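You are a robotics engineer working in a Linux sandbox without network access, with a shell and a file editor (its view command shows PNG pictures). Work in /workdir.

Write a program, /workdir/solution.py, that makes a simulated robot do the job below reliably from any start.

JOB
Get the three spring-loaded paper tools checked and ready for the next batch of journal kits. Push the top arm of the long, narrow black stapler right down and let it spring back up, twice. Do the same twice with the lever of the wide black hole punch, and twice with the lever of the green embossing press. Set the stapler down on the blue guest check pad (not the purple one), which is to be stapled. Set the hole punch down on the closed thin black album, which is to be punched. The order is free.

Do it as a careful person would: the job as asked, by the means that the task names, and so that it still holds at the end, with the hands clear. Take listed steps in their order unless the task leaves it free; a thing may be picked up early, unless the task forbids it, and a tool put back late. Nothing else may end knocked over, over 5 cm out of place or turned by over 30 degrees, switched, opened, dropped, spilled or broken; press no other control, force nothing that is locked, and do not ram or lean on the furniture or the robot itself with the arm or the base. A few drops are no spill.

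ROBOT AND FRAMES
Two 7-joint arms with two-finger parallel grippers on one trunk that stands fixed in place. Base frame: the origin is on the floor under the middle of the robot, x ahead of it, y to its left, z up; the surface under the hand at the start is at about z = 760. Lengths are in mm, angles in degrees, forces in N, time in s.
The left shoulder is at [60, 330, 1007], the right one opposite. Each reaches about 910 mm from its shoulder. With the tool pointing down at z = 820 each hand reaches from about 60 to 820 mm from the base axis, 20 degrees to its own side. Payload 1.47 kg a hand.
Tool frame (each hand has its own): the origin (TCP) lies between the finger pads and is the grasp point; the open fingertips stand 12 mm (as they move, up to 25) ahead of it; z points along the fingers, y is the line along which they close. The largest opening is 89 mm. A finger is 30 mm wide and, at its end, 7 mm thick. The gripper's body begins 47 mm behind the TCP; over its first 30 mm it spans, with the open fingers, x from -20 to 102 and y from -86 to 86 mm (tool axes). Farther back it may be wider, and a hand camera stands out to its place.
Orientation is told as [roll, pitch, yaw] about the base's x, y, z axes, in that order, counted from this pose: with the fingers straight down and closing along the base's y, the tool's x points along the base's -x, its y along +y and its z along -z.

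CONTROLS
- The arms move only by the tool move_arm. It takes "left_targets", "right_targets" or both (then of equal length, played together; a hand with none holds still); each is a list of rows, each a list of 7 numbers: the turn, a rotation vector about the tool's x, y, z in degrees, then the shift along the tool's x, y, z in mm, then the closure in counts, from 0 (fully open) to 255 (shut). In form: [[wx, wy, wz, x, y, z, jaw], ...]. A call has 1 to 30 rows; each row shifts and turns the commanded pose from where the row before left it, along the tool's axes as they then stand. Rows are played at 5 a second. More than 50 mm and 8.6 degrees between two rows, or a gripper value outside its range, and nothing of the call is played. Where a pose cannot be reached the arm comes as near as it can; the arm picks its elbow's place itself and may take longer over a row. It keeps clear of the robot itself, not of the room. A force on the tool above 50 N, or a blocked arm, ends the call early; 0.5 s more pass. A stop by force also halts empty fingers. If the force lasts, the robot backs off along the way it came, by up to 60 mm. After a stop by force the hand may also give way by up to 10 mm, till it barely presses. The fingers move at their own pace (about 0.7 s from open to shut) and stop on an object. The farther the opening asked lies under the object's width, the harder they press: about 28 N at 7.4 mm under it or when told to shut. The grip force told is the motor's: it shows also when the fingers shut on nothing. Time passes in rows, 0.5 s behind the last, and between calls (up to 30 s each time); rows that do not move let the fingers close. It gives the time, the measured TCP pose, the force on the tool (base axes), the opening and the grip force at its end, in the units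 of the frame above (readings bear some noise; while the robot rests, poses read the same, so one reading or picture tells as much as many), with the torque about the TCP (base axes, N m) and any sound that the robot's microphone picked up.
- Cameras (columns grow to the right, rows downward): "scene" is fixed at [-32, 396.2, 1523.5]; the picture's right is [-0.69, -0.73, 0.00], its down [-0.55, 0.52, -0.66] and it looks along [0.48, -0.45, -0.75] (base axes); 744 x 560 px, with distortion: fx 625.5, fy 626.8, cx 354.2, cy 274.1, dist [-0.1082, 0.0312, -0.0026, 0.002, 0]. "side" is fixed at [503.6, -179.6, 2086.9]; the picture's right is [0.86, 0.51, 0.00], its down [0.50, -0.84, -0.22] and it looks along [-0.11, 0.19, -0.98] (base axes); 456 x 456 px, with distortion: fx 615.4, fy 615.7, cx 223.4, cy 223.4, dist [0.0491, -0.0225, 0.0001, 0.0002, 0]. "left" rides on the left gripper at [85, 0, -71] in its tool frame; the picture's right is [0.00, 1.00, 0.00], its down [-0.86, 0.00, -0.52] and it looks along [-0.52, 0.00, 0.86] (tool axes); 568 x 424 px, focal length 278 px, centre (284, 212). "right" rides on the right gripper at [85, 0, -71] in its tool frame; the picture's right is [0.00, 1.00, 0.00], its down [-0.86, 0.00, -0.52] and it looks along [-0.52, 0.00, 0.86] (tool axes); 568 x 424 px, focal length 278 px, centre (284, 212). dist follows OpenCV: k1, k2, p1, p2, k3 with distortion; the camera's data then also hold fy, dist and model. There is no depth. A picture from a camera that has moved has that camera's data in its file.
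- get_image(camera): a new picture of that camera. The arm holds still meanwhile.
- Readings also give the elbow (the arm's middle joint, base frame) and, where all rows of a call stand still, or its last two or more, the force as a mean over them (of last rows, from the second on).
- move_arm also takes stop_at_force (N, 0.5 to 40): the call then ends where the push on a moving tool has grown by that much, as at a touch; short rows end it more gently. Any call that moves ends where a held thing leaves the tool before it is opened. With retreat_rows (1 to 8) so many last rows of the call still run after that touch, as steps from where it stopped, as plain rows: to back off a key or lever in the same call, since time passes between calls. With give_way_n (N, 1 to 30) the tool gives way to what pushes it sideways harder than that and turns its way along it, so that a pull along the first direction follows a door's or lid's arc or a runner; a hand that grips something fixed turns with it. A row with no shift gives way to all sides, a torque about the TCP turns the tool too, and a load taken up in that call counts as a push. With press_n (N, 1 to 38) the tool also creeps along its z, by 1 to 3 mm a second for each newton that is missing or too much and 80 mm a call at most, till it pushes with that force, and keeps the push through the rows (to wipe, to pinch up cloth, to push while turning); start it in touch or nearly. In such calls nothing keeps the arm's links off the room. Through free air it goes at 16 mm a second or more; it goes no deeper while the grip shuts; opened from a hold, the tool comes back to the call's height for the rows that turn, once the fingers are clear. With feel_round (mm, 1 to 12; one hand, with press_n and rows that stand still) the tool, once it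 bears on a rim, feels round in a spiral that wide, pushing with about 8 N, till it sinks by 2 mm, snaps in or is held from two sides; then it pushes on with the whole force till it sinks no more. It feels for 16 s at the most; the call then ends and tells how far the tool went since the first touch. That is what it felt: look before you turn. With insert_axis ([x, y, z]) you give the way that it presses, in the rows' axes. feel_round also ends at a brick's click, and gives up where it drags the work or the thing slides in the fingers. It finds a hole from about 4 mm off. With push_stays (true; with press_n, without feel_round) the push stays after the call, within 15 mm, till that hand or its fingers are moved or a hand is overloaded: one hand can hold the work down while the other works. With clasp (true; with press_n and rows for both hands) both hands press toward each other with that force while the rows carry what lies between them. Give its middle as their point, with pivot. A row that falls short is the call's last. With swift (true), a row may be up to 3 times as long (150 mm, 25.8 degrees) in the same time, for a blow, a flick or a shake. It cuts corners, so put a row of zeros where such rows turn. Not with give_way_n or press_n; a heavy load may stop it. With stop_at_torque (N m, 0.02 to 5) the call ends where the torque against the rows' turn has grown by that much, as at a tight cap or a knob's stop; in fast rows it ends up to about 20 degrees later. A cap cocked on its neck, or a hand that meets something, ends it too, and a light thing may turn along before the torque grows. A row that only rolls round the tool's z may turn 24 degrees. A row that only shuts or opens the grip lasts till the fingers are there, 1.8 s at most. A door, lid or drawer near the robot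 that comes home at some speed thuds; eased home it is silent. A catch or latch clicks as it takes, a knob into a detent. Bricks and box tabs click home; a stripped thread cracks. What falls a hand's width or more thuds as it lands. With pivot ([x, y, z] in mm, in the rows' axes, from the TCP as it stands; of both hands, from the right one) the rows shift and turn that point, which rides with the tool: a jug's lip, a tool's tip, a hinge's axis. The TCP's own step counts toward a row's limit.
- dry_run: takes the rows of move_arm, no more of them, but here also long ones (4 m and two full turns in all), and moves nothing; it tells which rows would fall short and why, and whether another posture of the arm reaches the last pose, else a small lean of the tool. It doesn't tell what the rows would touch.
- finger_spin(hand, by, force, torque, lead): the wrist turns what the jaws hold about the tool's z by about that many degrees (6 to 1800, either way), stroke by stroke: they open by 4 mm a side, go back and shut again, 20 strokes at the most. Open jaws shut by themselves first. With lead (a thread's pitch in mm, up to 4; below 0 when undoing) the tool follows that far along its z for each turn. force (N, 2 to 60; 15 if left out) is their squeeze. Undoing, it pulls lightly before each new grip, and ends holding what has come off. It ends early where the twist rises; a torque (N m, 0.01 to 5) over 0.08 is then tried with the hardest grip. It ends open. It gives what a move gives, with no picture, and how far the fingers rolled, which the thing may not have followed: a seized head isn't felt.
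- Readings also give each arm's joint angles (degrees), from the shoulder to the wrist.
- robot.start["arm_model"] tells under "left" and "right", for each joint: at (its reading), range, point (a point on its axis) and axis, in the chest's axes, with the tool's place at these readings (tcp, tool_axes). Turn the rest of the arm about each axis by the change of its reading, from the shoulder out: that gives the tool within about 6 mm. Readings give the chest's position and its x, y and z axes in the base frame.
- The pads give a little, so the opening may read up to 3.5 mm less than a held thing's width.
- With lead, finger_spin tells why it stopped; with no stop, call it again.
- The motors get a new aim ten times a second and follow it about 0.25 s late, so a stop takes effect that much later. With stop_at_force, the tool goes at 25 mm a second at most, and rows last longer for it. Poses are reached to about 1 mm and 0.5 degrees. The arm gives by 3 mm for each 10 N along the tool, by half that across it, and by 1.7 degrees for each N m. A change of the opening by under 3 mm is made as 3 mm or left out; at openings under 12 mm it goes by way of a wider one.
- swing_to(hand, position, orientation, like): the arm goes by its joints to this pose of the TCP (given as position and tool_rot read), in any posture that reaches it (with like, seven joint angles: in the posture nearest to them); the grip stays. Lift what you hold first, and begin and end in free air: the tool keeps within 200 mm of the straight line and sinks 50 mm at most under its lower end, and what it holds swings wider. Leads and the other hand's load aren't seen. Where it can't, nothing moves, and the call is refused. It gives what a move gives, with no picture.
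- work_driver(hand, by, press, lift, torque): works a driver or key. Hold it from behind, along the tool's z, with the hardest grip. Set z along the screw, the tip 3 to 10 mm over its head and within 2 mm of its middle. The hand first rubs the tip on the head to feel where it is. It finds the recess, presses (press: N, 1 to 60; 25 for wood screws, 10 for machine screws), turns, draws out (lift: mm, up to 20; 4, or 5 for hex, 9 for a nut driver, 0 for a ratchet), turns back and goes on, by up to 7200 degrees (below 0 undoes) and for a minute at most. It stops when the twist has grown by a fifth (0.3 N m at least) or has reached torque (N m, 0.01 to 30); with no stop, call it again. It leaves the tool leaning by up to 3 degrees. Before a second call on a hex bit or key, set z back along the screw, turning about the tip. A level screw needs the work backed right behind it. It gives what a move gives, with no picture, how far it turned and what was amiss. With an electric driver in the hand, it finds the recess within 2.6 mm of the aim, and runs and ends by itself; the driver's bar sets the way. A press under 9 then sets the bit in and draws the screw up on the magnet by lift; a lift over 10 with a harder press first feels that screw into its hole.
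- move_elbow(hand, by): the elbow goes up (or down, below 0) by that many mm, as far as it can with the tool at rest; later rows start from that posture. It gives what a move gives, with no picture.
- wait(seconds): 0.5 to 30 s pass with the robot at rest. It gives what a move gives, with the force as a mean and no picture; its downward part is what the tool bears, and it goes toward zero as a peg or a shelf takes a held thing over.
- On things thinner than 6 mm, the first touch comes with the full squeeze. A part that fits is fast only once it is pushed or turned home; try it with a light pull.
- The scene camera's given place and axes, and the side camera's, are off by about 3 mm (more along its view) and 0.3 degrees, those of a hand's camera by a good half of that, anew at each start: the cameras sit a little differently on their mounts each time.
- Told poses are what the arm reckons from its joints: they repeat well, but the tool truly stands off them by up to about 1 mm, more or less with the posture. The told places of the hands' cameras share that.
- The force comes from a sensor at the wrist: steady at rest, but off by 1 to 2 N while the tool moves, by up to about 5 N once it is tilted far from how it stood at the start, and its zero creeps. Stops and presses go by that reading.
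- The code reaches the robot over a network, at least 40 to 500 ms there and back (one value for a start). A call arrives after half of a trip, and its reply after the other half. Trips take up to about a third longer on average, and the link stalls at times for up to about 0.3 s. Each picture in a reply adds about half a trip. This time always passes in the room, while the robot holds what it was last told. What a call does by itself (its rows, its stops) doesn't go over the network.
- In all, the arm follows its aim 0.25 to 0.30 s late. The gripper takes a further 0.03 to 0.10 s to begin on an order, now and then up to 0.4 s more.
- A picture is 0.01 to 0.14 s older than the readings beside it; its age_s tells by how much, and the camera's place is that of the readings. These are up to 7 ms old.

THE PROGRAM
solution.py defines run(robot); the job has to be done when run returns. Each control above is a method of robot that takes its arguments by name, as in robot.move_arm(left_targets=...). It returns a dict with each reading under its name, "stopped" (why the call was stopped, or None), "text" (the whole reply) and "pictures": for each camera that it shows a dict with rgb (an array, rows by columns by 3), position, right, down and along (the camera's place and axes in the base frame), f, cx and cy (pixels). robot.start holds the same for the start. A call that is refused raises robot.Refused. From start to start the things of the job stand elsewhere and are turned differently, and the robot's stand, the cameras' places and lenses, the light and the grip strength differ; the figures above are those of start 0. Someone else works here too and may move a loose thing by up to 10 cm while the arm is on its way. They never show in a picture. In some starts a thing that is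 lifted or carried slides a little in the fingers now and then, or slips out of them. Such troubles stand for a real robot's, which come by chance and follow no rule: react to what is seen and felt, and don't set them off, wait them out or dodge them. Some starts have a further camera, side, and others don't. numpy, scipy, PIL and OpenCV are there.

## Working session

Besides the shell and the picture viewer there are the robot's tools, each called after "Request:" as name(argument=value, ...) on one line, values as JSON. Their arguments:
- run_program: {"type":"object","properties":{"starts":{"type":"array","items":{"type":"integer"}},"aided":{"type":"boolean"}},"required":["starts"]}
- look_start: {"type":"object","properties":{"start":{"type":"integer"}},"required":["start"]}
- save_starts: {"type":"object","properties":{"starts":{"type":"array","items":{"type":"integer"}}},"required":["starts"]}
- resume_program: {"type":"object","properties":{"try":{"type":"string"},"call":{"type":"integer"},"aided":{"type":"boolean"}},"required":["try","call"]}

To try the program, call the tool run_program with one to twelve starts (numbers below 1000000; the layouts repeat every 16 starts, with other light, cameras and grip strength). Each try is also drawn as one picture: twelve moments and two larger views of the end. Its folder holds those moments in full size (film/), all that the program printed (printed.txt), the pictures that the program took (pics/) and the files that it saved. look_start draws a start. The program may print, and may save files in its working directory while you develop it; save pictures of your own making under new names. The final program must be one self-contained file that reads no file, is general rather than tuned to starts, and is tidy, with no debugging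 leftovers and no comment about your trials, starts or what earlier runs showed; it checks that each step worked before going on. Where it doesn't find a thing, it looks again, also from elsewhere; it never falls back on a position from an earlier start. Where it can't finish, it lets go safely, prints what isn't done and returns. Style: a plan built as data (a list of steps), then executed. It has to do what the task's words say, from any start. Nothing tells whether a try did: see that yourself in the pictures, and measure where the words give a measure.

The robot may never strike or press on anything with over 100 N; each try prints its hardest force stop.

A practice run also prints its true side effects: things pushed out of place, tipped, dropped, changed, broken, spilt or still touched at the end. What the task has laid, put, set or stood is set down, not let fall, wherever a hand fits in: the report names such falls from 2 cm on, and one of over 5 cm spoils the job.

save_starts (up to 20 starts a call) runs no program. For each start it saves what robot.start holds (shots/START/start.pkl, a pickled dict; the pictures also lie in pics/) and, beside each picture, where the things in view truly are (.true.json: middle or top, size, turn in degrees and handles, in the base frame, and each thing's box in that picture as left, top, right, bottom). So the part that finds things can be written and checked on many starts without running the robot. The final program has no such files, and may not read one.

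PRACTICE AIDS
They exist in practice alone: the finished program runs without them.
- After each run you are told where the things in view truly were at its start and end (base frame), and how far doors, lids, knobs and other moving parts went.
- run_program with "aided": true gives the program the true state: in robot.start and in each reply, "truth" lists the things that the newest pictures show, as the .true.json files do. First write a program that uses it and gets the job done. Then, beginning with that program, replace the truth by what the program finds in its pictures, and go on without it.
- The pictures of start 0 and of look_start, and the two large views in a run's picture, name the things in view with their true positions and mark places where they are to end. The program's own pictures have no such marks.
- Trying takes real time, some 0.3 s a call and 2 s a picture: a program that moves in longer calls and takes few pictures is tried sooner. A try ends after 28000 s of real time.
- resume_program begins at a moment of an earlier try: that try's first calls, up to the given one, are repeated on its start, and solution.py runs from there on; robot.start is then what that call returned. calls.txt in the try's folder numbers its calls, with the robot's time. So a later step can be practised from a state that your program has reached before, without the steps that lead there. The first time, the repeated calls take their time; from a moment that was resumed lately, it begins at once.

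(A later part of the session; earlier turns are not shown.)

```bash
cd /workdir; cat src/a_head.py src/b_things.py src/c_arm.py
```

```text
"""Work the stapler, the hole punch and the embossing press twice each, then set the
stapler on the blue guest check pad and the hole punch on the black album.

Things are found by fitting their outlines to the pictures, levers are pressed by feel,
and every step is checked before the next one begins.  Units: mm, degrees, N, s.
"""
import contextlib
import copy
import itertools
from dataclasses import dataclass, replace
from functools import cached_property

import cv2
import numpy as np
from scipy.ndimage import maximum_filter
from scipy.optimize import linprog
from scipy.spatial.transform import Rotation

DESK_Z = 760.0
DESK_AREA = ((200.0, 1020.0), (-560.0, 640.0))
WORK_AREA = ((200.0, 780.0), (-480.0, 620.0))      # where a hand can press straight down
JAW_SPAN = 88.8
HANDS = ("left", "right")
UP = np.array([0.0, 0.0, 1.0])
TOOL_DOWN = np.diag([-1.0, 1.0, -1.0])


class StepFailed(Exception):
    """An attempt at a step did not work."""


class OutOfReach(StepFailed):
    """The chosen hand or posture does not get there; another one may."""


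# ---------------------------------------------------------------- geometry

def turn(axis, degrees):
    cos, sin = np.cos(np.radians(degrees)), np.sin(np.radians(degrees))
    return np.array({"y": [[cos, 0, sin], [0, 1, 0], [-sin, 0, cos]],
                     "z": [[cos, -sin, 0], [sin, cos, 0], [0, 0, 1]]}[axis])


def wrap(degrees, period=360.0):
    return (degrees + period / 2) % period - period / 2


def bearing(vector):
    return float(np.degrees(np.arctan2(vector[1], vector[0])))


def tool_axes(heading, lean):
    """Tool axes with the camera toward `heading` and the fingers leaning that way."""
    return turn("z", heading) @ turn("y", -lean) @ turn("z", 180.0) @ TOOL_DOWN


def turn_between(axes, other):
    """The rotation vector, in the first axes and in degrees, that leads to the other."""
    return Rotation.from_matrix(axes.T @ other).as_rotvec(degrees=True)


def box(xs, ys, zs, corner=0.0):
    """Vertices of a box whose upright edges are rounded."""
    plan = []
    for quarter, (x, y) in enumerate(((1, 1), (0, 1), (0, 0), (1, 0))):
        for angle in np.radians(90.0 * quarter + np.array([0, 30, 60, 90] if corner else [0])):
            plan.append((xs[x] + corner * (np.cos(angle) + 1 - 2 * x),
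                         ys[y] + corner * (np.sin(angle) + 1 - 2 * y)))
    return np.array([(x, y, z) for x, y in plan for z in zs], float)


def mirrored(axis, *points):
    """The points together with their mirror images across the given axis."""
    points = np.array(points, float)
    return np.vstack([points, points * np.where(np.arange(3) == axis, -1, 1)])


def plane_grid(xs, ys, z):
    return np.stack(np.meshgrid(xs, ys, [z], indexing="ij"), -1)[:, :, 0]


@dataclass(frozen=True)
class Place:
    """Where a thing stands: the middle of its underside and its turn about the vertical."""
    x: float
    y: float
    z: float
    yaw: float
    slope: tuple = (0.0, 0.0)        # rise of the underside along the thing's x and y

    @cached_property
    def origin(self):
        return np.array([self.x, self.y, self.z])

    @cached_property
    def axes(self):
        return turn("z", self.yaw) @ Rotation.from_rotvec([self.slope[1], -self.slope[0], 0]).as_matrix()

    def to_base(self, points):
        return np.asarray(points, float) @ self.axes.T + self.origin

    def to_local(self, points):
        return (np.asarray(points, float) - self.origin) @ self.axes

    def moved(self, x, y, yaw):
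        return replace(self, x=self.x + x, y=self.y + y, yaw=wrap(self.yaw + yaw))

    def distance(self, other):
        return float(np.hypot(self.x - other.x, self.y - other.y))


# ---------------------------------------------------------------- the things

@dataclass(frozen=True, eq=False)
class Thing:
    """A thing in its own axes, with the origin in the middle of its underside."""
    name: str
    size: tuple          # length along x, length along y, height
    looks: tuple         # (tint, convex parts that stand out by this tint), the main one first
    colour: tuple        # (tint, value that rules the thing out, value that suits it fully)
    patch: tuple         # x range, y range and height of a level patch of that colour
    doubt: float         # the patch tells the thing's turn up to multiples of this angle
    period: float = 360.0
    rests_at: float = 0.0    # height of its underside above the desk
    area: tuple = WORK_AREA  # where it is sought first

    @property
    def shape(self):
        return self.looks[0][1]

    @cached_property
    def sole(self):
        """Points spread over the underside."""
        xs, ys = (np.linspace(3 - size / 2, size / 2 - 3, 13) for size in self.size[:2])
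        return plane_grid(xs, ys, 0.0).reshape(-1, 3)

    def parts(self, place):
        return [place.to_base(part) for part in self.shape]

    def spans(self, place, points, margin):
        """Which points lie over the thing's footprint, widened by a margin."""
        return (np.abs(place.to_local(points)) < np.array(self.size) / 2 + margin)[..., :2].all(-1)


GLOSSY_BLACK = (("dark", 0.2, 1.0), ("gaudy", 1.3, 0.8))

STAPLER = Thing(
    "stapler", (150.0, 38.0, 61.0),
    colour=GLOSSY_BLACK, patch=((-70, 70), (-17, 17), 45.0), doubt=180.0,
    looks=(("dark", (
        box((-75, 75), (-19, 19), (1, 8), corner=10),
        box((38, 66), (-14, 14), (8, 33)),
        mirrored(1, (-69, 6, 49), (-69, 6, 56), (-62, 15, 47), (-62, 14, 57), (-55, 7, 61),
                 (-25, 17.5, 44), (-25, 17, 55), (-25, 7, 61), (15, 17.5, 38), (15, 17, 50),
                 (15, 7, 56), (66, 16, 30), (66, 15, 39), (64, 7, 44), (71, 6, 31), (71, 6, 39)),
    )),))

PUNCH = Thing(
    "hole punch", (115.0, 105.0, 76.0),
    colour=GLOSSY_BLACK, patch=((-56, 56), (-52, 52), 35.0), doubt=30.0,
    looks=(("dark", (
        box((-57, 57), (-52, 52), (1, 13.5), corner=10),
        box((-52, 52), (-1, 43.5), (14, 36.5), corner=4),
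        mirrored(0, (53, 31, 36), (53, 28, 41), (53, 12, 53), (53, -2, 60), (53, -2, 55),
                 (25, 28, 42), (25, 12, 55), (25, -2, 63)),
        mirrored(0, (53, -2, 60), (53, -2, 55), (25, -2, 63), (53, -22, 67), (25, -22, 70),
                 (52, -44, 71), (52, -44, 66), (25, -47, 75), (25, -47, 68)),
    )),))

PRESS_PARTS = (
    box((-49, 49), (-74, 74), (1, 8)),
    box((-15, 15), (33, 67), (8, 42)),
    mirrored(0, (7, 55, 24), (7, 55, 35), (7, -35, 42), (7, -33, 53)),
    mirrored(0, (5, -26, 50), (5, -36, 50), (5, -31, 78), (5, -41, 76)),
    mirrored(0, (5, -33, 81), (5, -39, 73), (5, -71, 95), (5, -75, 84)))

PRESS = Thing(
    "embossing press", (100.0, 150.0, 96.0),
    colour=(("green", 0.2, 0.9), ("dark", -0.8, 0.0)), patch=((-49, 49), (-74, 74), 8.0), doubt=180.0,
    looks=(("green", PRESS_PARTS), ("dark", PRESS_PARTS),
           ("brass", (box((-20, 20), (-51, -11), (10, 31), corner=20),))))

ALBUM = Thing(
    "black album", (125.0, 160.0, 12.0), period=180.0, area=DESK_AREA,
    colour=(("dark", 1.2, 2.2), ("gaudy", 1.5, 1.0)), patch=((-62, 62), (-80, 80), 12.0), doubt=90.0,
    looks=(("dark", (box((-62.5, 62.5), (-80, 80), (0, 12)),)),))

PAD = Thing(
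    "blue guest check pad", (85.0, 170.0, 6.0), rests_at=8.0, area=DESK_AREA,
    colour=(("blue", 0.3, 1.2), ("pale", 0.0, 0.8)), patch=((-42, 42), (-67, 45), 6.0), doubt=90.0,
    looks=(("blue", (box((-42.5, 42.5), (-67, 45), (6,)),)),
           ("ink", (box((-37, 37), (59, 70), (6,)),)),
           ("pale", (box((-42.5, 42.5), (-85, 85), (6,)),))))

SUPPORTS = (ALBUM, PAD)
THINGS = (*SUPPORTS, PRESS, PUNCH, STAPLER)


def settled(thing, place, supports):
    """The place with the height and slope that the thing takes on the desk and these supports."""
    level = Place(place.x, place.y, DESK_Z + thing.rests_at, place.yaw)
    ground = np.full(len(thing.sole), level.z)
    for support, spot in supports.items():
        ground[support.spans(spot, level.to_base(thing.sole), -2)] = spot.z + support.size[2]
    if np.ptp(ground) == 0:
        return replace(level, z=ground[0])
    plane = np.c_[np.ones(len(ground)), thing.sole[:, :2]]
    z, *slope = linprog([1.0, 0.1, 0.1], A_ub=-plane, b_ub=-ground, bounds=(None, None)).x
    return replace(level, z=z, slope=tuple(slope))


def on_an_edge(thing, place, supports):
    """Whether the thing, set down here, might tip off the edge of one of these supports."""
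    return any(support.spans(spot, place.to_base(thing.sole), 15).any()
               and not support.spans(spot, place.origin, -15) for support, spot in supports.items())



# ---------------------------------------------------------------- the arms

SWIVEL = np.array([0.0, 0.0, 1.0, 0.0, 0.4, 0.0, 0.0])      # joints best kept near zero
# The robot's own shoulder, middle post and other arm, as the left arm meets them: x, y, top, radius.
TRUNK_POSTS = ((60, 330, 1070, 65), (20, 0, 2000, 30), (50, -300, 1350, 90))


class ArmModel:
    """Forward and inverse kinematics of one arm, from the model that the robot tells."""

    def __init__(self, reading, hand):
        model = reading["arm_model"][hand]
        chest = np.array(reading["chest axes"], float).T
        origin = np.array(reading["chest position"], float)
        self.zero = np.array(model["at"], float)
        self.low, self.high = np.array(model["range"], float).T
        self.points = np.array(model["point"], float) @ chest.T + origin
        axes = np.array(model["axis"], float) @ chest.T
        self.axes = axes / np.linalg.norm(axes, axis=1, keepdims=True)
        self.cross = np.array([np.cross(np.eye(3), axis) for axis in self.axes])
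        self.cross_squared = self.cross @ self.cross
        self.tcp = chest @ np.array(model["tcp"], float) + origin
        self.tool = Rotation.from_matrix(chest @ np.array(model["tool_axes"], float).T).as_matrix()
        self.shoulder = self.points[0]
        self.posts = np.array(TRUNK_POSTS) * [1, np.sign(self.shoulder[1]), 1, 1]

    def forward(self, joints):
        """TCP, tool axes, and a point on and the direction of each joint's axis."""
        angles = np.radians(joints - self.zero)[:, None, None]
        turns = np.eye(3) + np.sin(angles) * self.cross + (1 - np.cos(angles)) * self.cross_squared
        rotation, shift = np.eye(3), np.zeros(3)
        points, axes = np.empty((7, 3)), np.empty((7, 3))
        for k in range(7):
            points[k], axes[k] = rotation @ self.points[k] + shift, rotation @ self.axes[k]
            rotation = rotation @ turns[k]
            shift = points[k] - rotation @ self.points[k]
        return rotation @ self.tcp + shift, rotation @ self.tool, points, axes

    def inverse(self, pose, joints, rounds):
        """Joint angles for a pose, reached from the given ones, or None."""
        for done in range(rounds):
            tcp, tool, points, axes = self.forward(joints)
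            error = np.append(pose[0] - tcp, 200 * Rotation.from_matrix(pose[1] @ tool.T).as_rotvec())
            if np.linalg.norm(error) < 1.0 and done >= rounds // 3:
                return joints
            jacobian = np.vstack([np.cross(axes, tcp - points).T, 200 * axes.T])
            solve = jacobian.T @ np.linalg.inv(jacobian @ jacobian.T + 100 * np.eye(6))
            wish = (np.maximum(self.low + 30 - joints, 0) - np.maximum(joints - self.high + 30, 0)
                    - 0.15 * SWIVEL * joints) * (0.3 if done < rounds // 2 else 0.0)
            step = np.degrees(solve @ error) + wish - solve @ (jacobian @ wish)
            joints = np.clip(joints + step / max(1.0, np.abs(step).max() / 25), self.low + 4, self.high - 4)
        return None

    def strain(self, joints):
        """How awkward a posture is; infinite where the arm would meet the robot or the desk."""
        tcp, tool, points, _ = self.forward(joints)
        elbow, wrist = points[3], points[4]
        outer = np.array([tcp - 30 * tool[:, 2], tcp - 110 * tool[:, 2], tcp - 230 * tool[:, 2],
                          tcp + tool @ [65, 0, -80], wrist])
        room = np.inf
        for x, y, top, radius in self.posts:
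            for point in (*outer, (elbow + wrist) / 2)[:6 if top > 1200 else 5]:
                room = min(room, np.hypot(np.hypot(point[0] - x, point[1] - y),
                                          max(point[2] - top, 0)) - radius - 55)
        stretch = np.linalg.norm(wrist - self.shoulder)
        if room < 15 or stretch > 643 or min(wrist[2], elbow[2]) < DESK_Z + 95:
            return np.inf
        margins = np.minimum(joints - self.low, self.high - joints)
        return float(2 * (np.maximum(1 - margins / 30, 0) ** 2).sum() + (SWIVEL * (joints / 120) ** 2).sum()
                     + max(1 - room / 90, 0) ** 2 + max((stretch - 590) / 40, 0) ** 2
                     + max((DESK_Z + 170 - wrist[2]) / 60, 0) ** 2)

    def postures(self, pose):
        """The workable postures for a pose as (strain, joints), the easiest first."""
        aim = bearing(pose[0] - 200 * pose[1][:, 2] - self.shoulder)
        ready = [np.array([base, -10.0, 0, 100, 0, 70, 0]) for base in np.arange(-150.0, 151, 15)]
        ready = min(ready, key=lambda q: abs(wrap(bearing(self.forward(q)[0] - self.shoulder) - aim)))
        found = []
        for bend, roll in itertools.product((0, -70, 70), (-110, 0, 110)):
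            joints = self.inverse(pose, ready + [0, 0, 0, 0, bend, 0, roll], 36)
            if joints is not None and all(np.abs(joints - other).max() > 40 for _, other in found):
                found.append((self.strain(joints), joints))
        return sorted((entry for entry in found if entry[0] < np.inf), key=lambda entry: entry[0])

    def follow(self, joints, poses):
        """The postures along a row of poses, or None if one of them is not workable."""
        track = []
        for pose in poses:
            joints = self.inverse(pose, joints, 9)
            if joints is None or self.strain(joints) == np.inf:
                return None
            track.append(joints)
        return track


def gripper_parts(width):
    """Convex parts of a gripper in its tool axes: fingers and links first, then the rest."""
    half = width / 2
    tip = 24.0 - 12.0 * (width / JAW_SPAN) ** 2.5
    parts = []
    for side in (1, -1):
        flip = np.array([1, side, 1])
        parts.append(box((-16, 16), (half, half + 13), (tip - 40, tip)) * flip)
        parts.append(np.vstack([box((-14, 14), (half, half + 20), (tip - 40,)),
                                box((-14, 14), (max(half - 24, 0), half + 44), (tip - 72,))]) * flip)
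    return parts + [box((-31, 31), (-52, 52), (-150, -46)),
                    box((-59, -31), (-20, 20), (-120, -80)),
                    box((70, 108), (-16, 16), (-98, -62))]


def told_pose(reading, hand):
    rotation = Rotation.from_euler("xyz", reading[hand + "_tool_rot"], degrees=True)
    return np.array(reading[hand + "_position"], float), rotation.as_matrix() @ TOOL_DOWN


def robot_parts(models, reading, camera):
    """Convex parts of the robot, in the base frame, that may hide things from a camera."""
    parts = []
    blob = np.vstack([np.eye(3), -np.eye(3), box((-.6, .6), (-.6, .6), (-.6, .6))])
    for hand, model in models.items():
        tcp, tool = told_pose(reading, hand)
        gripper = gripper_parts(reading[hand + "_width"])
        if hand == camera:
            parts += [part @ tool.T + tcp for part in gripper[:4]]
            parts.append(box((-31, 31), (-52, 52), (-70, -46)) @ tool.T + tcp)
            continue
        parts += [part @ tool.T + tcp for part in gripper]
        points = model.forward(np.array(reading[hand + "_joint angles"]))[2]
        chain = [points[0], points[2], points[3], points[4], tcp - 250 * tool[:, 2],
                 tcp - 140 * tool[:, 2]]
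        parts += [np.vstack([a + 65 * blob, b + 65 * blob]) for a, b in zip(chain, chain[1:])]
    return parts
```

```bash
cd /workdir; cat src/d_see.py src/e_plan.py
```

```text
# ---------------------------------------------------------------- seeing

def direction_index(right, down):
    """Which of 16 directions in the picture these vectors are nearest to."""
    return np.round(np.degrees(np.arctan2(down, right)) / 22.5).astype(int) % 16


class View:
    """One picture with its camera, its tints, and the part of it that nothing hides."""

    def __init__(self, picture, hiding_parts=(), offset=0.0):
        self.position = np.array(picture["position"], float)
        self.axes = np.array([picture["right"], picture["down"], picture["along"]], float)
        self.focal = np.array([picture["f"], picture.get("fy", picture["f"])], float)
        self.centre = np.array([picture["cx"], picture["cy"]], float) - 0.5 + offset
        self.distortion = picture.get("dist")
        rgb = cv2.GaussianBlur(np.asarray(picture["rgb"], np.float32), (0, 0), 0.7)
        self.clear = np.ones(rgb.shape[:2], np.float32)
        self.clear[self.silhouette(hiding_parts)] = 0
        light = np.log(rgb + 20.0)
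        red, green, blue = np.moveaxis(light - self.desk_colour(light), 2, 0)
        brightest = np.maximum(np.maximum(red, green), blue)
        self.tints = {"dark": -brightest / 0.35,
                      "pale": brightest / 0.25,
                      "ink": -(red + green) / 0.3,
                      "green": (green - 0.7 * red - 0.3 * blue) / 0.12,
                      "brass": (red - blue) / 0.4,
                      "blue": (0.6 * green + 0.4 * blue - red) / 0.07,
                      "gaudy": np.hypot(red - green, blue - green) / 0.3}

    def desk_colour(self, light):
        """The commonest colour in the middle of the desk, to which all tints refer."""
        grid = plane_grid(np.arange(300.0, 850.0, 6.0), np.arange(-380.0, 450.0, 6.0), DESK_Z)
        colours, clear = self.sample(light, self.project(grid))
        colours = colours[clear] if clear.sum() > 100 else light[::4, ::4].reshape(-1, 3)
        colour = np.median(colours, 0)
        for _ in range(3):
            away = np.abs(colours - colour).sum(1)
            colour = np.median(colours[away <= np.median(away)], 0)
        return colour

    def silhouette(self, parts):
        """The pixels on and just round some convex parts."""
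        mask = np.zeros(self.clear.shape, np.uint8)
        for part in parts:
            part = part[(part - self.position) @ self.axes[2] > 10.0]
            if len(part) > 2:
                cv2.fillConvexPoly(mask, cv2.convexHull(self.project(part).astype(np.int32)), 1)
        return cv2.dilate(mask, np.ones((9, 9), np.uint8)) > 0

    def without(self, parts):
        """This view with all that these parts hide left out."""
        view = copy.copy(self)
        view.clear = self.clear * ~self.silhouette(parts)
        return view

    def against(self, black_parts):
        """This view with some black parts toned like the desk, so that what stands on them shows."""
        view, region, dark = copy.copy(self), self.silhouette(black_parts), self.tints["dark"]
        shades = dark[region & (self.clear > 0)]
        black = max(np.percentile(shades, 80), 3.0) if len(shades) else np.inf
        relief = cv2.morphologyEx(np.minimum(dark, np.float32(black) - dark), cv2.MORPH_OPEN, np.ones((3, 3)))
        view.tints = {**self.tints, "dark": np.where(region, relief, dark)}
        return view

    def project(self, points):
        local = (points - self.position) @ self.axes.T
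        flat = local[..., :2] / np.maximum(local[..., 2:], 1.0)
        if self.distortion is not None:
            k1, k2, p1, p2, k3 = self.distortion
            x, y = np.moveaxis(np.clip(flat, -0.9, 0.9), -1, 0)
            r2 = np.minimum(x * x + y * y, 1.0)
            flat = flat * (1 + r2 * (k1 + r2 * (k2 + r2 * k3)))[..., None] + np.stack(
                [2 * p1 * x * y + p2 * (r2 + 2 * x * x), 2 * p2 * x * y + p1 * (r2 + 2 * y * y)], -1)
        return flat * self.focal + self.centre

    def pixels_per_mm(self, point):
        return self.focal[0] / np.linalg.norm(point - self.position)

    def sample(self, image, pixels):
        """An image's values at a table of pixels, and which of these are in plain sight."""
        pixels = np.ascontiguousarray(pixels, np.float32)
        return (cv2.remap(image, pixels, None, cv2.INTER_LINEAR),
                cv2.remap(self.clear, pixels, None, cv2.INTER_LINEAR) > 0.99)

    def likeness(self, thing, points):
        """How well a table of points has the thing's colour (0 to 1), and which are in sight."""
        pixels, likeness = self.project(points), 1.0
        for tint, none, full in thing.colour:
            values, clear = self.sample(self.tints[tint], pixels)
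            likeness = likeness * np.clip((values - none) / (full - none), 0, 1)
        return likeness, clear

    def edge_maps(self, tint, slack):
        """For each of 16 outward directions: how clear an edge of the tint lies within `slack` pixels."""
        down, right = np.gradient(self.tints[tint])
        window, maps = np.ones((2 * int(np.clip(round(slack), 3, 10)) + 1,) * 2, np.uint8), []
        for angle in np.radians(np.arange(16) * 22.5):
            cos, sin = float(np.cos(angle)), float(np.sin(angle))
            fall, askew = -cos * right - sin * down, np.abs(cos * down - sin * right)
            maps.append(cv2.dilate(np.tanh(5 * (np.maximum(fall, -0.5 * fall) - askew)), window) - 0.2)
        return np.array(maps)

    def edges_at(self, maps, points, normals):
        """The edge maps' values for a table of points with a normal for each column, and which are in sight."""
        pixels = self.project(points)
        columns, rows = np.moveaxis(np.clip(pixels + 0.5, 0, np.array(maps.shape[:0:-1]) - 1).astype(int), -1, 0)
        return maps[direction_index(*normals.T), rows, columns], self.sample(self.clear, pixels)[1]

    def landmarks(self, parts, count=800):
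        """The clearest edge pixels on some dark convex parts, as indices into the edge maps."""
        down, right = np.gradient(self.tints["dark"])
        strength = np.hypot(down, right) * self.silhouette(parts) * self.clear
        pixels = np.unravel_index(np.argsort(strength, None)[-count:], strength.shape)
        return direction_index(-right[pixels], -down[pixels]), *pixels

    def outline(self, parts, place, spacing):
        """Points on the outline of some convex parts, their pixels and outward normals."""
        hulls = []
        for part in parts:
            points = place.to_base(part)
            pixels = self.project(points)
            order = cv2.convexHull(pixels.astype(np.float32), returnPoints=False)[:, 0]
            following = np.append(order[1:], order[0])
            edges = pixels[following] - pixels[order]
            lengths = np.linalg.norm(edges, axis=1) + 1e-9
            normals = edges[:, ::-1] * [1, -1] / lengths[:, None]
            hulls.append((points[order], points[following], lengths, normals,
                          (pixels[order] * normals).sum(1)))
        points, outward = [], []
        for begins, ends, lengths, normals, _ in hulls:
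            walked = np.cumsum(lengths)
            marks = np.linspace(0, walked[-1], int(min(walked[-1] / spacing, 300)) + 2)[1:-1]
            edge = np.searchsorted(walked, marks)
            rest = ((walked[edge] - marks) / lengths[edge])[:, None]
            points.append(rest * begins[edge] + (1 - rest) * ends[edge])
            outward.append(normals[edge])
        points, outward = np.vstack(points), np.vstack(outward)
        pixels = self.project(points)
        free = np.all([((pixels + 2.0 * outward) @ normals.T > offsets).any(1)
                       for *_, normals, offsets in hulls], 0)
        return points[free], pixels[free], outward[free]


@dataclass(frozen=True)
class Sighting:
    place: Place
    score: float       # 1 where the whole outline stands out and encloses the right colour
    in_view: float     # the factor by which the score is lowered for hidden parts of the outline


def improve(thing, place, views, reach):
    """The shift within `reach` mm, and the like turn, that best lays the outline on edges."""
    steps = np.linspace(-reach, reach, 9)
    moves = np.stack(np.meshgrid(steps, steps, steps[1:-1], indexing="ij"), -1).reshape(-1, 3)
    total, count, share = np.zeros(len(moves)), 1e-9, 0.0
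    for view, (rank, (tint, parts)) in itertools.product(views, enumerate(thing.looks)):
        scale = view.pixels_per_mm(place.origin)
        points, pixels, normals = view.outline(parts, place, max(3.0, 0.5 * reach * scale))
        if not len(points):
            continue
        pitch = max(0.35, reach * scale / 10)
        band = int(np.ceil(max(2.5, 2.5 * scale, 0.3 * reach * scale) / pitch))
        half = int(2.2 * reach * scale / pitch) + band + 1
        across = pitch * (np.arange(-half, half) + 0.5)[:, None] * normals[:, None]
        values, clear = view.sample(view.tints[tint], pixels[:, None] + across)
        seen = clear[:, half - band:half + band].all(1)
        share += seen.mean() if rank == 0 else 0.0
        if not seen.any():
            continue
        points, pixels, normals = points[seen], pixels[seen], normals[seen]
        sums = np.pad(np.cumsum(values[seen], 1), ((0, 0), (1, 0)))
        gaps = np.pad(np.cumsum(~clear[seen], 1), ((0, 0), (1, 0)))
        centres = np.arange(band, sums.shape[1] - band)
        broad, fine = ((2 * sums[:, centres] - sums[:, centres - wide] - sums[:, centres + wide]) / wide
                       for wide in (band, max(round(0.4 * band), 1)))
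        edges = np.tanh(np.max([1.2 * broad, 2.5 * fine, -1.2 * fine], 0))    # a glinting rim counts too
        contrast = (1.2 * edges - 0.2) * (gaps[:, 2 * band:] == gaps[:, :-2 * band])
        shifted = points + np.stack(np.broadcast_arrays(
            [1.0, 0, 0], [0, 1.0, 0], np.cross(UP, points - place.origin) * np.radians(1.0)))
        rates = ((view.project(shifted) - pixels) * normals).sum(-1)
        index = np.clip(moves @ rates / pitch + half - band, 0, contrast.shape[1] - 1)
        rows = np.broadcast_to(np.arange(len(points)), index.shape)
        total += cv2.remap(contrast.astype(np.float32), index.astype(np.float32),
                           rows.astype(np.float32), cv2.INTER_LINEAR).sum(1)
        count += len(points)
    best = int(np.argmax(total - 1e-4 * np.abs(moves).sum(1)))
    in_view = min(1.0, share / (0.7 * np.sqrt(len(views))))
    return Sighting(place.moved(*moves[best]), total[best] / count * in_view, in_view)


def colour_factor(thing, views, dots):
    """For each row of dots: 1 where they have the thing's colour, down to 0.3 where they do not."""
    likeness, clear = map(np.array, zip(*(view.likeness(thing, dots) for view in views)))
    return np.minimum(1.0, 0.3 + (likeness * clear).sum((0, 2)) / np.maximum(clear.sum((0, 2)), 1))


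def fit(thing, place, views, supports, reaches):
    """The thing's best place near a given one, scored by its outline and its colour."""
    for reach in reaches:
        sighting = improve(thing, settled(thing, place, supports), views, reach)
        place = sighting.place
    xs, ys = (np.linspace(*ends, 12)[1:-1] for ends in thing.patch[:2])
    dots = place.to_base(plane_grid(xs, ys, thing.patch[2]).reshape(1, -1, 3))
    return replace(sighting, score=sighting.score * colour_factor(thing, views, dots)[0])


def scan(thing, views, edge_maps, spots, yaws):
    """Rough scores for the thing at each of these yaws and these spots, which lie close together."""
    middle, scores = spots.mean(0), np.zeros((len(yaws), len(spots)))
    core = np.linspace(-0.4, 0.4, 5) * min(thing.size[:2])
    colour = colour_factor(thing, views, spots[:, None] + plane_grid(core, core, thing.patch[2]).reshape(-1, 3))
    likely = colour > 0.45
    shifts = spots[likely, None] - middle
    for row, yaw in zip(scores, yaws if likely.any() else ()):
        total, share = 0.0, 0.0
        for view, maps in zip(views, edge_maps):
            points, _, normals = view.outline(thing.shape, Place(*middle, yaw), 14 * view.pixels_per_mm(middle))
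            if len(points):
                edges, clear = view.edges_at(maps, points + shifts, normals)
                total, share = total + (edges * clear).mean(1), share + clear.mean(1)
        row[likely] = total / np.maximum(share, 0.7 * np.sqrt(len(views)))
    return scores * colour


def guesses(thing, views, area, count=10):
    """The places of a coarse grid over the area where the thing's outline and colour show best."""
    grid = plane_grid(*(np.arange(low, high, 9.0) for low, high in area), DESK_Z + thing.rests_at)
    yaws, tile = np.arange(0.0, thing.period, 12.0), 16
    edge_maps = [view.edge_maps(thing.looks[0][0], 4.5 * view.pixels_per_mm(grid.mean((0, 1)))) for view in views]
    scores = np.zeros((len(yaws), *grid.shape[:2]))
    for i, j in itertools.product(*(range(0, size, tile) for size in grid.shape[:2])):
        part = scores[:, i:i + tile, j:j + tile]
        part[:] = scan(thing, views, edge_maps, grid[i:i + tile, j:j + tile].reshape(-1, 3), yaws).reshape(part.shape)
    nearby = maximum_filter(scores, 5, mode=("wrap", "nearest", "nearest"))
    peaks = sorted(map(tuple, np.argwhere((scores == nearby) & (scores > 0.05))), key=lambda peak: -scores[peak])
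    return [Place(*grid[i, j], yaws[k]) for k, i, j in peaks[:count]]


def search(thing, views, area, supports, expected=None, favour=0.0):
    """Fits of the thing within the area; the one at the expected place gets a favour on its score."""
    rough = sorted((fit(thing, place, views, supports, (12.0, 6.0)) for place in guesses(thing, views, area)),
                   key=lambda sighting: -sighting.score)
    sightings = [fit(thing, sighting.place, views, supports, (6.0, 2.5, 1.2)) for sighting in rough[:6]]
    if expected:
        sighting = fit(thing, expected, views, supports, (8.0, 3.0, 1.2))
        sightings.append(replace(sighting, score=sighting.score / max(sighting.in_view, 0.5) + favour))
    return sightings


# ---------------------------------------------------------------- choosing hands, grips and ways

def dotted(parts):
    """Points spread over some convex parts."""
    dots = [share * part[:, None] + (1 - share) * part for part in parts for share in (0.25, 0.5)]
    return np.unique(np.round(np.vstack([dot.reshape(-1, 3) for dot in dots]) / 4), axis=0) * 4


def all_but(thing, places):
    return {other: place for other, place in places.items() if other is not thing}


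def clearance(points, obstacles):
    """The least distance from some points to the parts of the given things."""
    least = np.inf
    for thing, place in obstacles.items():
        local = place.to_local(points)
        for part in thing.shape:
            outside = np.maximum(np.maximum(part.min(0) - local, local - part.max(0)), 0)
            least = min(least, np.linalg.norm(outside, axis=-1).min())
    return least


def arm_is_clear(model, track, obstacles):
    """Whether wrist and forearm keep off the obstacles in all these postures."""
    spots = []
    for joints in track:
        tcp, tool, points, _ = model.forward(joints)
        spots += [tcp - 170 * tool[:, 2], tcp - 240 * tool[:, 2], points[4], 0.7 * points[4] + 0.3 * points[3]]
    return clearance(np.array(spots), obstacles) > 70


def line(start, end, step=40.0, twist=7.5):
    """Evenly spaced poses on the straight way from one pose to another, without the first."""
    rotation = turn_between(start[1], end[1])
    count = int(max(1, np.ceil(np.linalg.norm(end[0] - start[0]) / step),
                    np.ceil(np.linalg.norm(rotation) / twist)))
    return [(start[0] + share * (end[0] - start[0]),
             start[1] @ Rotation.from_rotvec(share * rotation, degrees=True).as_matrix())
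            for share in np.arange(1, count + 1) / count]


def shifted(pose, shift):
    return pose[0] + shift, pose[1]


def overhead(pose):
    """The pose in free air, above a working pose, where swings begin and end."""
    return np.array([pose[0][0], pose[0][1], max(pose[0][2], DESK_Z + 220)]), pose[1]


@dataclass(frozen=True, eq=False)
class Grip:
    """A way to take a thing, in the thing's axes."""
    point: np.ndarray    # of the TCP
    axes: np.ndarray     # of the tool
    entry: np.ndarray    # where the TCP comes from, counted from the point
    opening: float
    width: float         # what the opening reads when the thing is held
    cost: float
    droop: float = 0.0   # how far the thing's far end may sink in this grip

    @property
    def heading(self):
        """The direction in which the hand reaches."""
        return bearing(self.axes @ [0.05, 0.0, 1.0])

    def pose(self, place):
        return place.to_base(self.point), place.axes @ self.axes

    def entry_pose(self, place):
        return place.to_base(self.point + self.entry), self.pose(place)[1]

    def hand_dots(self, width):
        """Points on the gripper, in the thing's axes."""
        return dotted(gripper_parts(width)) @ self.axes.T + self.point


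def stapler_grips():
    """Across the top arm; a leaning hand reaches farther and holds nearer to its own end."""
    for heading, (lean, along, height, cost) in itertools.product(
            (0.0, 180.0), ((0, 0, 42, 0.3), (25, 4, 44, 0.0), (40, 14, 46, 0.3), (52, 24, 47, 0.8))):
        ahead = turn("z", heading)[:, 0]
        yield Grip(height * UP - along * ahead, tool_axes(heading, lean), 65 * UP - 20 * ahead,
                   opening=72.0, width=34.0, cost=cost)


def punch_lever_grips():
    """From the front, straight or aslant, with a finger on each face of the lever's plate."""
    straight = tool_axes(90.0, 76.0)
    for roll, (slant, cost) in itertools.product(
            (90.0, -90.0), ((0, 0.0), (25, 0.1), (-25, 0.1), (50, 0.5), (-50, 0.5))):
        yield Grip(np.array([0.0, -35.0, 68.7]), straight @ turn("z", roll) @ turn("y", slant),
                   -55 * straight[:, 2], opening=32.0, width=9.0, cost=cost)


def punch_block_grips():
    """From a side, across a corner of the block under the lever; less steady, but it needs less room."""
    finger, tip, floor, roof, side = 30.0, 22.0, 19.3, 57.0, 53.5
    for heading, (lean, cost) in itertools.product((0.0, 180.0), ((64, 3.0), (57, 3.3), (50, 3.9), (46, 4.8))):
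        axes, ahead, angle = tool_axes(heading, lean), turn("z", heading)[:, 0], np.radians(lean)
        depth = (roof - floor - finger / np.sin(angle)) * np.tan(angle)
        low_corner = np.array([0.0, 21.0, floor]) - (side - depth) * ahead
        yield Grip(low_corner + axes @ [finger / 2, 0, -tip], axes, -(depth + finger * np.cos(angle) + 14) * ahead,
                   opening=62.0, width=44.0, cost=cost, droop=8.0)


@dataclass(frozen=True, eq=False)
class Load:
    """A thing that is to be carried."""
    thing: Thing
    grips: tuple
    weight: float
    play: int            # pixels by which it may shift in the hand's picture and still hang well
    turns: tuple         # (turn relative to what it is set on, cost)


STAPLER_LOAD = Load(STAPLER, tuple(stapler_grips()), weight=2.4, play=3, turns=tuple(
    (base + off, abs(off) / 8) for base in (90, -90) for off in (0, 8, -8)))
PUNCH_LOAD = Load(PUNCH, (*punch_lever_grips(), *punch_block_grips()), weight=3.7, play=8, turns=tuple(
    (base + off, abs(off) / 12) for base in (0, 90, 180, 270) for off in (0, 15, -15, 30, -30)))


def seat(support, place, angle):
    """The place of a thing that stands in the middle of a support."""
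    return Place(place.x, place.y, place.z + support.size[2], wrap(place.yaw + angle))


def route(start, goal, height, via, spin):
    """Places along a level way at some height, from above the start to above the goal."""
    corners = np.array([(start.x, start.y), *via, (goal.x, goal.y)])
    walked = np.append(0, np.cumsum(np.linalg.norm(np.diff(corners, axis=0), axis=1) + 1e-6))
    count = int(max(walked[-1] / 18, abs(spin) / 6, 1)) + 1
    return [Place(*(np.interp(share * walked[-1], walked, corners[:, k]) for k in (0, 1)),
                  height, start.yaw + share * spin) for share in np.linspace(0, 1, count + 1)]


def routes(start, goal, gap):
    """Ways from start to goal that keep a gap above both, the low and the short ones first."""
    low = max(start.z + 75 * np.hypot(*start.slope), goal.z) + gap
    middle = np.array([start.x + goal.x, start.y + goal.y]) / 2
    across = turn("z", bearing(goal.origin - start.origin))[:2, 1]
    vias = [[]] + [[middle + off * across] for off in (50, -50, 100, -100, 160, -160)
                   if min(start.x, goal.x) < (middle + off * across)[0] < max(start.x, goal.x)]
    short = wrap(goal.yaw - start.yaw)
    for height, via in [(low, via) for via in vias] + [(DESK_Z + 85, []), (DESK_Z + 120, [])]:
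        for spin in (short, short - np.copysign(360, short)):
            if abs(spin) < 270:
                yield route(start, goal, height, via, spin)


def clear_route(model, joints, load, grip, start, goal, obstacles):
    """The first way along which the arm gets the load past the obstacles, with its postures."""
    dots = np.vstack([grip.hand_dots(grip.width), dotted([box(
        *((-size / 2, size / 2) for size in load.thing.size[:2]), (0, load.thing.size[2]))])])
    for places in routes(start, goal, 20 + grip.droop):
        if clearance(np.vstack([place.to_base(dots) for place in places]), obstacles) < 15:
            continue
        track = model.follow(joints, [grip.pose(place) for place in (*places, goal)])
        if track and arm_is_clear(model, track, obstacles):
            return places, track
    return None, None


@dataclass(frozen=True, eq=False)
class Carry:
    hand: str
    grip: Grip
    angle: float         # the load's turn relative to its support
    posture: np.ndarray  # of the arm overhead, before it goes down to the load
    cost: float


def hand_fits(grip, place, obstacles):
    """Whether the open hand gets to and from a grip without meeting an obstacle."""
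    dots = grip.hand_dots(grip.opening)
    return clearance(np.vstack([place.to_base(dots + share * grip.entry)
                                for share in (0.0, 0.5, 1.0)]), obstacles) > 9


def plan_carries(models, load, start, goals, obstacles):
    """Workable ways to carry the load to one of the goals {angle: (place, cost)}, best first."""
    plans = []
    for (hand, model), grip in itertools.product(models.items(), load.grips):
        if not hand_fits(grip, start, obstacles):
            continue
        entry = grip.entry_pose(start)
        for strain, joints in model.postures(grip.pose(start))[:2]:
            way_in = model.follow(joints, [entry, *line(entry, overhead(entry), 70.0)])
            if not way_in or not arm_is_clear(model, [joints, *way_in], obstacles):
                continue
            for angle, (goal, cost) in goals.items():
                tcp, tool = grip.pose(goal)
                sideways = abs(wrap(goal.yaw + grip.heading - bearing(tcp - model.shoulder)))
                if (np.linalg.norm(tcp - 247 * tool[:, 2] - model.shoulder) < 715
                        and hand_fits(grip, goal, obstacles)):
                    plans.append((strain + grip.cost + cost + (sideways / 90) ** 2,
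                                  hand, grip, angle, joints, way_in[-1]))
    carries = []
    for cost, hand, grip, angle, joints, posture in sorted(plans, key=lambda plan: plan[0])[:60]:
        if len(carries) >= 3 and cost > carries[2].cost:
            break
        places, track = clear_route(models[hand], joints, load, grip, start, goals[angle][0], obstacles)
        if places:
            cost += max(map(models[hand].strain, track)) + 2.0 * (places[0].z > DESK_Z + 65)
            carries = sorted([*carries, Carry(hand, grip, angle, posture, cost)], key=lambda c: c.cost)
    return carries
```

```bash
cd /workdir; cat src/f_cell.py
```

```text
# ---------------------------------------------------------------- the robot in its room

SAFE_Z = DESK_Z + 125        # fingertips above this height pass over all the things
GIVE = 0.45                  # mm by which the arm gives for each newton, at the least
FOUND = 0.42                 # the least score that counts as a find

# Poses of the left hand as (position, heading, lean); the right hand takes their mirror images.
PARKED = ((380, 450, 1130), -50, 62)
LOOKOUTS = (((345, 190, 1140), 0, 38), ((560, 260, 1040), -25, 40), ((380, 170, 1030), 10, 20))


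def side_pose(hand, position, heading, lean):
    side = 1 if hand == "left" else -1
    return np.array(position, float) * [1, side, 1], tool_axes(side * heading, lean)


class Cell:
    """The robot, its newest readings, and what is known of the things on the desk."""

    def __init__(self, robot):
        self.robot, self.reading = robot, robot.start
        self.models = {hand: ArmModel(robot.start, hand) for hand in HANDS}
        self.cameras = list(robot.start["pictures"])
        self.offsets = {}            # pixels by which each fixed camera's picture lies off
        self.aims = {hand: self.pose(hand) for hand in HANDS}
        self.openings = dict.fromkeys(HANDS, JAW_SPAN)
        self.places = {}
        self.misses = {thing: [] for thing in THINGS}      # places where a thing turned out not to be
        self.located_at = None       # the readings at the last look over all things
        self.strokes = dict.fromkeys(THINGS, 0)

    def pose(self, hand):
        return told_pose(self.reading, hand)

    def joints(self, hand):
        return np.array(self.reading[hand + "_joint angles"], float)

    def force(self, hand):
        return np.array(self.reading[hand + "_ft_force"], float)

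    def push(self, hand):
        """The force with which the hand presses down."""
        return self.force(hand)[2]

    def width(self, hand):
        return self.reading[hand + "_width"]

    def rows(self, hand, poses):
        closure = int(round(255 * (1 - self.openings[hand] / JAW_SPAN)))
        poses = [self.aims[hand], *poses]
        return [[*map(float, turn_between(a[1], b[1])), *map(float, a[1].T @ (b[0] - a[0])), closure]
                for a, b in zip(poses, poses[1:])]

    def check_reach(self, hand, poses):
        if hand + " hand would fall short" in self.robot.dry_run(**{hand + "_targets": self.rows(hand, poses)}):
            raise OutOfReach(f"the {hand} arm would fall short")

    def move(self, hand, corners, guard=None, step=40.0, rest=0):
        """Go straight from pose to pose, then rest for some rows; returns why it stopped, or None."""
        poses = [self.aims[hand]]
        for corner in corners:
            poses += line(poses[-1], corner, step)
        poses = poses[1:] + [poses[-1]] * rest
        options = {"stop_at_force": guard} if guard else {}
        for first in range(0, len(poses), 30):
            batch = poses[first:first + 30]
            self.reading = self.robot.move_arm(**{hand + "_targets": self.rows(hand, batch)}, **options)
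            lag = np.linalg.norm(self.pose(hand)[0] - batch[-1][0])
            allowed = 5 + 1.2 * np.linalg.norm(self.force(hand))
            stopped = self.reading["stopped"] or ("the arm fell short" if lag > allowed else None)
            self.aims[hand] = self.pose(hand) if stopped else batch[-1]
            if stopped:
                return stopped
        return None

    def go(self, hand, corners, **options):
        """A move that has to run to its end."""
        stopped = self.move(hand, corners, **options)
        if stopped:
            raise StepFailed(f"the {hand} hand was stopped: {stopped}")

    def set_jaws(self, hand, opening):
        if opening != self.openings[hand]:
            self.openings[hand] = opening
            self.move(hand, [], rest=3)

    def rise(self, hand):
        """Go straight up into free air."""
        above = overhead(self.aims[hand])
        if above[0][2] - self.aims[hand][0][2] > 5:
            self.move(hand, [above], step=25.0)

    def swing(self, hand, pose, posture):
        self.rise(hand)
        orientation = Rotation.from_matrix(pose[1] @ TOOL_DOWN).as_euler("xyz", degrees=True)
        try:
            self.reading = self.robot.swing_to(hand=hand, position=pose[0].tolist(),
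                                               orientation=orientation.tolist(), like=posture.tolist())
        except self.robot.Refused as refusal:
            raise OutOfReach(f"the {hand} arm cannot swing there: {refusal}") from None
        self.aims[hand] = self.pose(hand)
        if self.reading["stopped"]:
            raise StepFailed(f"the {hand} arm was stopped: {self.reading['stopped']}")

    def station(self, hand, where):
        """Bring a hand to one of its standing poses in free air, if it can get there."""
        pose = side_pose(hand, *where)
        if np.linalg.norm(self.pose(hand)[0] - pose[0]) < 10:
            return
        for _, posture in self.models[hand].postures(pose):
            try:
                self.swing(hand, pose, posture)
            except StepFailed:
                continue
            return self.set_jaws(hand, JAW_SPAN)

    def park(self, but=None):
        """Bring the hands out of the way, the one that is nearer to its place first."""
        for hand in sorted(HANDS, key=lambda h: np.linalg.norm(self.pose(h)[0] - side_pose(h, *PARKED)[0])):
            if hand != but:
                self.station(hand, PARKED)

    def bring_overhead(self, hand, pose, posture, opening):
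        """Park the other hand and bring this one into free air above a working pose."""
        self.park(but=hand)
        self.swing(hand, overhead(pose), posture)
        self.set_jaws(hand, opening)

    def views(self, cameras):
        return [View(self.robot.get_image(camera=camera)["pictures"][camera],
                     robot_parts(self.models, self.reading, camera), self.offsets.get(camera, 0.0))
                for camera in cameras]

    def obstacles(self, thing):
        return all_but(thing, self.places)

    def supports(self, thing):
        """The flat things that this one could stand on, with their places."""
        return {other: place for other, place in self.places.items()
                if other in SUPPORTS and thing not in SUPPORTS}

    def tall_things(self, but):
        return {thing: place for thing, place in self.obstacles(but).items() if thing not in SUPPORTS}

    def cleared(self, thing, view):
        """A view made ready for seeking a thing: other tall things masked, the album toned down."""
        view = view.without([part for other, place in self.tall_things(thing).items() for part in other.parts(place)])
        return view.against(ALBUM.parts(self.places[ALBUM])) if ALBUM in self.supports(thing) else view

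    def find(self, thing, views, area=None):
        """Look for a thing in an area, or else round its known place, and note where it is."""
        supports, views = self.supports(thing), [self.cleared(thing, view) for view in views]
        covered = False
        if area:
            sightings, misses = search(thing, views, area, supports), self.misses[thing]
        else:
            known, misses = self.places[thing], []
            covered = thing in SUPPORTS and any(known.distance(top) < 70 for top in self.tall_things(thing).values())
            around = [(middle - 130, middle + 130) for middle in (known.x, known.y)]
            sightings = search(thing, views, around, supports, known, favour=0.22 if covered else 0.08)
        sightings = [sighting for sighting in sightings if sighting.score >= FOUND]
        if sightings:
            self.places[thing] = max(sightings, key=lambda sighting: sighting.score - 0.15 * sum(
                sighting.place.distance(miss) < 40 for miss in misses)).place
        return bool(sightings) or covered

    def forget(self, thing):
        """Give up a thing's place, so that it is sought anew."""
        self.misses[thing].append(self.places.pop(thing))

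    def offset(self, view):
        """By how many pixels a view shows the things off their known places."""
        shown = [fit(thing, place, [self.cleared(thing, view)], self.supports(thing), (9.0, 3.0, 1.2)).place
                 for thing, place in self.places.items()]
        return np.median([view.project(seen.origin) - view.project(known.origin)
                          for seen, known in zip(shown, self.places.values())], 0)

    def survey(self, wanted):
        """Seek the things whose places are unknown, from more and more lookouts."""
        views, parked = [], {}
        for lookout in LOOKOUTS:
            for hand in HANDS:
                self.station(hand, lookout)
            views += self.views(HANDS)
            if not parked:
                self.park()
                parked = dict(zip(self.cameras, self.views(self.cameras)))
            for thing in THINGS:
                if thing not in self.places:
                    corners = [*np.transpose(thing.area), *(miss.origin[:2] + margin for miss in self.misses[thing]
                                                            for margin in (-70, 70))]
                    self.find(thing, [*views, *parked.values()], list(zip(np.min(corners, 0), np.max(corners, 0))))
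            if not self.offsets and len(self.places) > 2:
                self.offsets = {camera: self.offset(view) for camera, view in parked.items() if camera not in HANDS}
            if all(thing in self.places for thing in wanted):
                return
        missing = [thing.name for thing in wanted if thing not in self.places]
        raise StepFailed("cannot find the " + " and the ".join(missing))

    def locate(self, *wanted):
        """With the hands parked, bring the places of all things up to date; the wanted ones must be found."""
        if self.places and self.located_at is not self.reading:
            self.park()
            views = self.views(self.cameras)
            for thing in THINGS:
                if thing in self.places and not self.find(thing, views) and thing in wanted:
                    self.forget(thing)
        if not all(thing in self.places for thing in wanted):
            self.survey(wanted)
        self.located_at = self.reading

    def look_closely(self, hand, thing):
        """Check a thing's place with the hand's camera; the steeper it looks, the more it corrects.

        Where that camera leaves a doubt, all of them together decide.
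        """
        before, views = self.places[thing], []
        others = [camera for camera in self.cameras if camera != hand]
        for cameras in ([hand], others):
            self.places[thing], views = before, views + self.views(cameras)
            found, seen = self.find(thing, views), self.places[thing]
            change = np.array([seen.x - before.x, seen.y - before.y, wrap(seen.yaw - before.yaw)])
            if found and seen.distance(before) < 20 and abs(change[2]) < 12:
                self.places[thing] = before.moved(*change * views[0].axes[2, 2] ** 2)
                return self.places[thing]
        if not found:
            self.forget(thing)
        raise StepFailed(f"the {thing.name} is not where it was seen")
```

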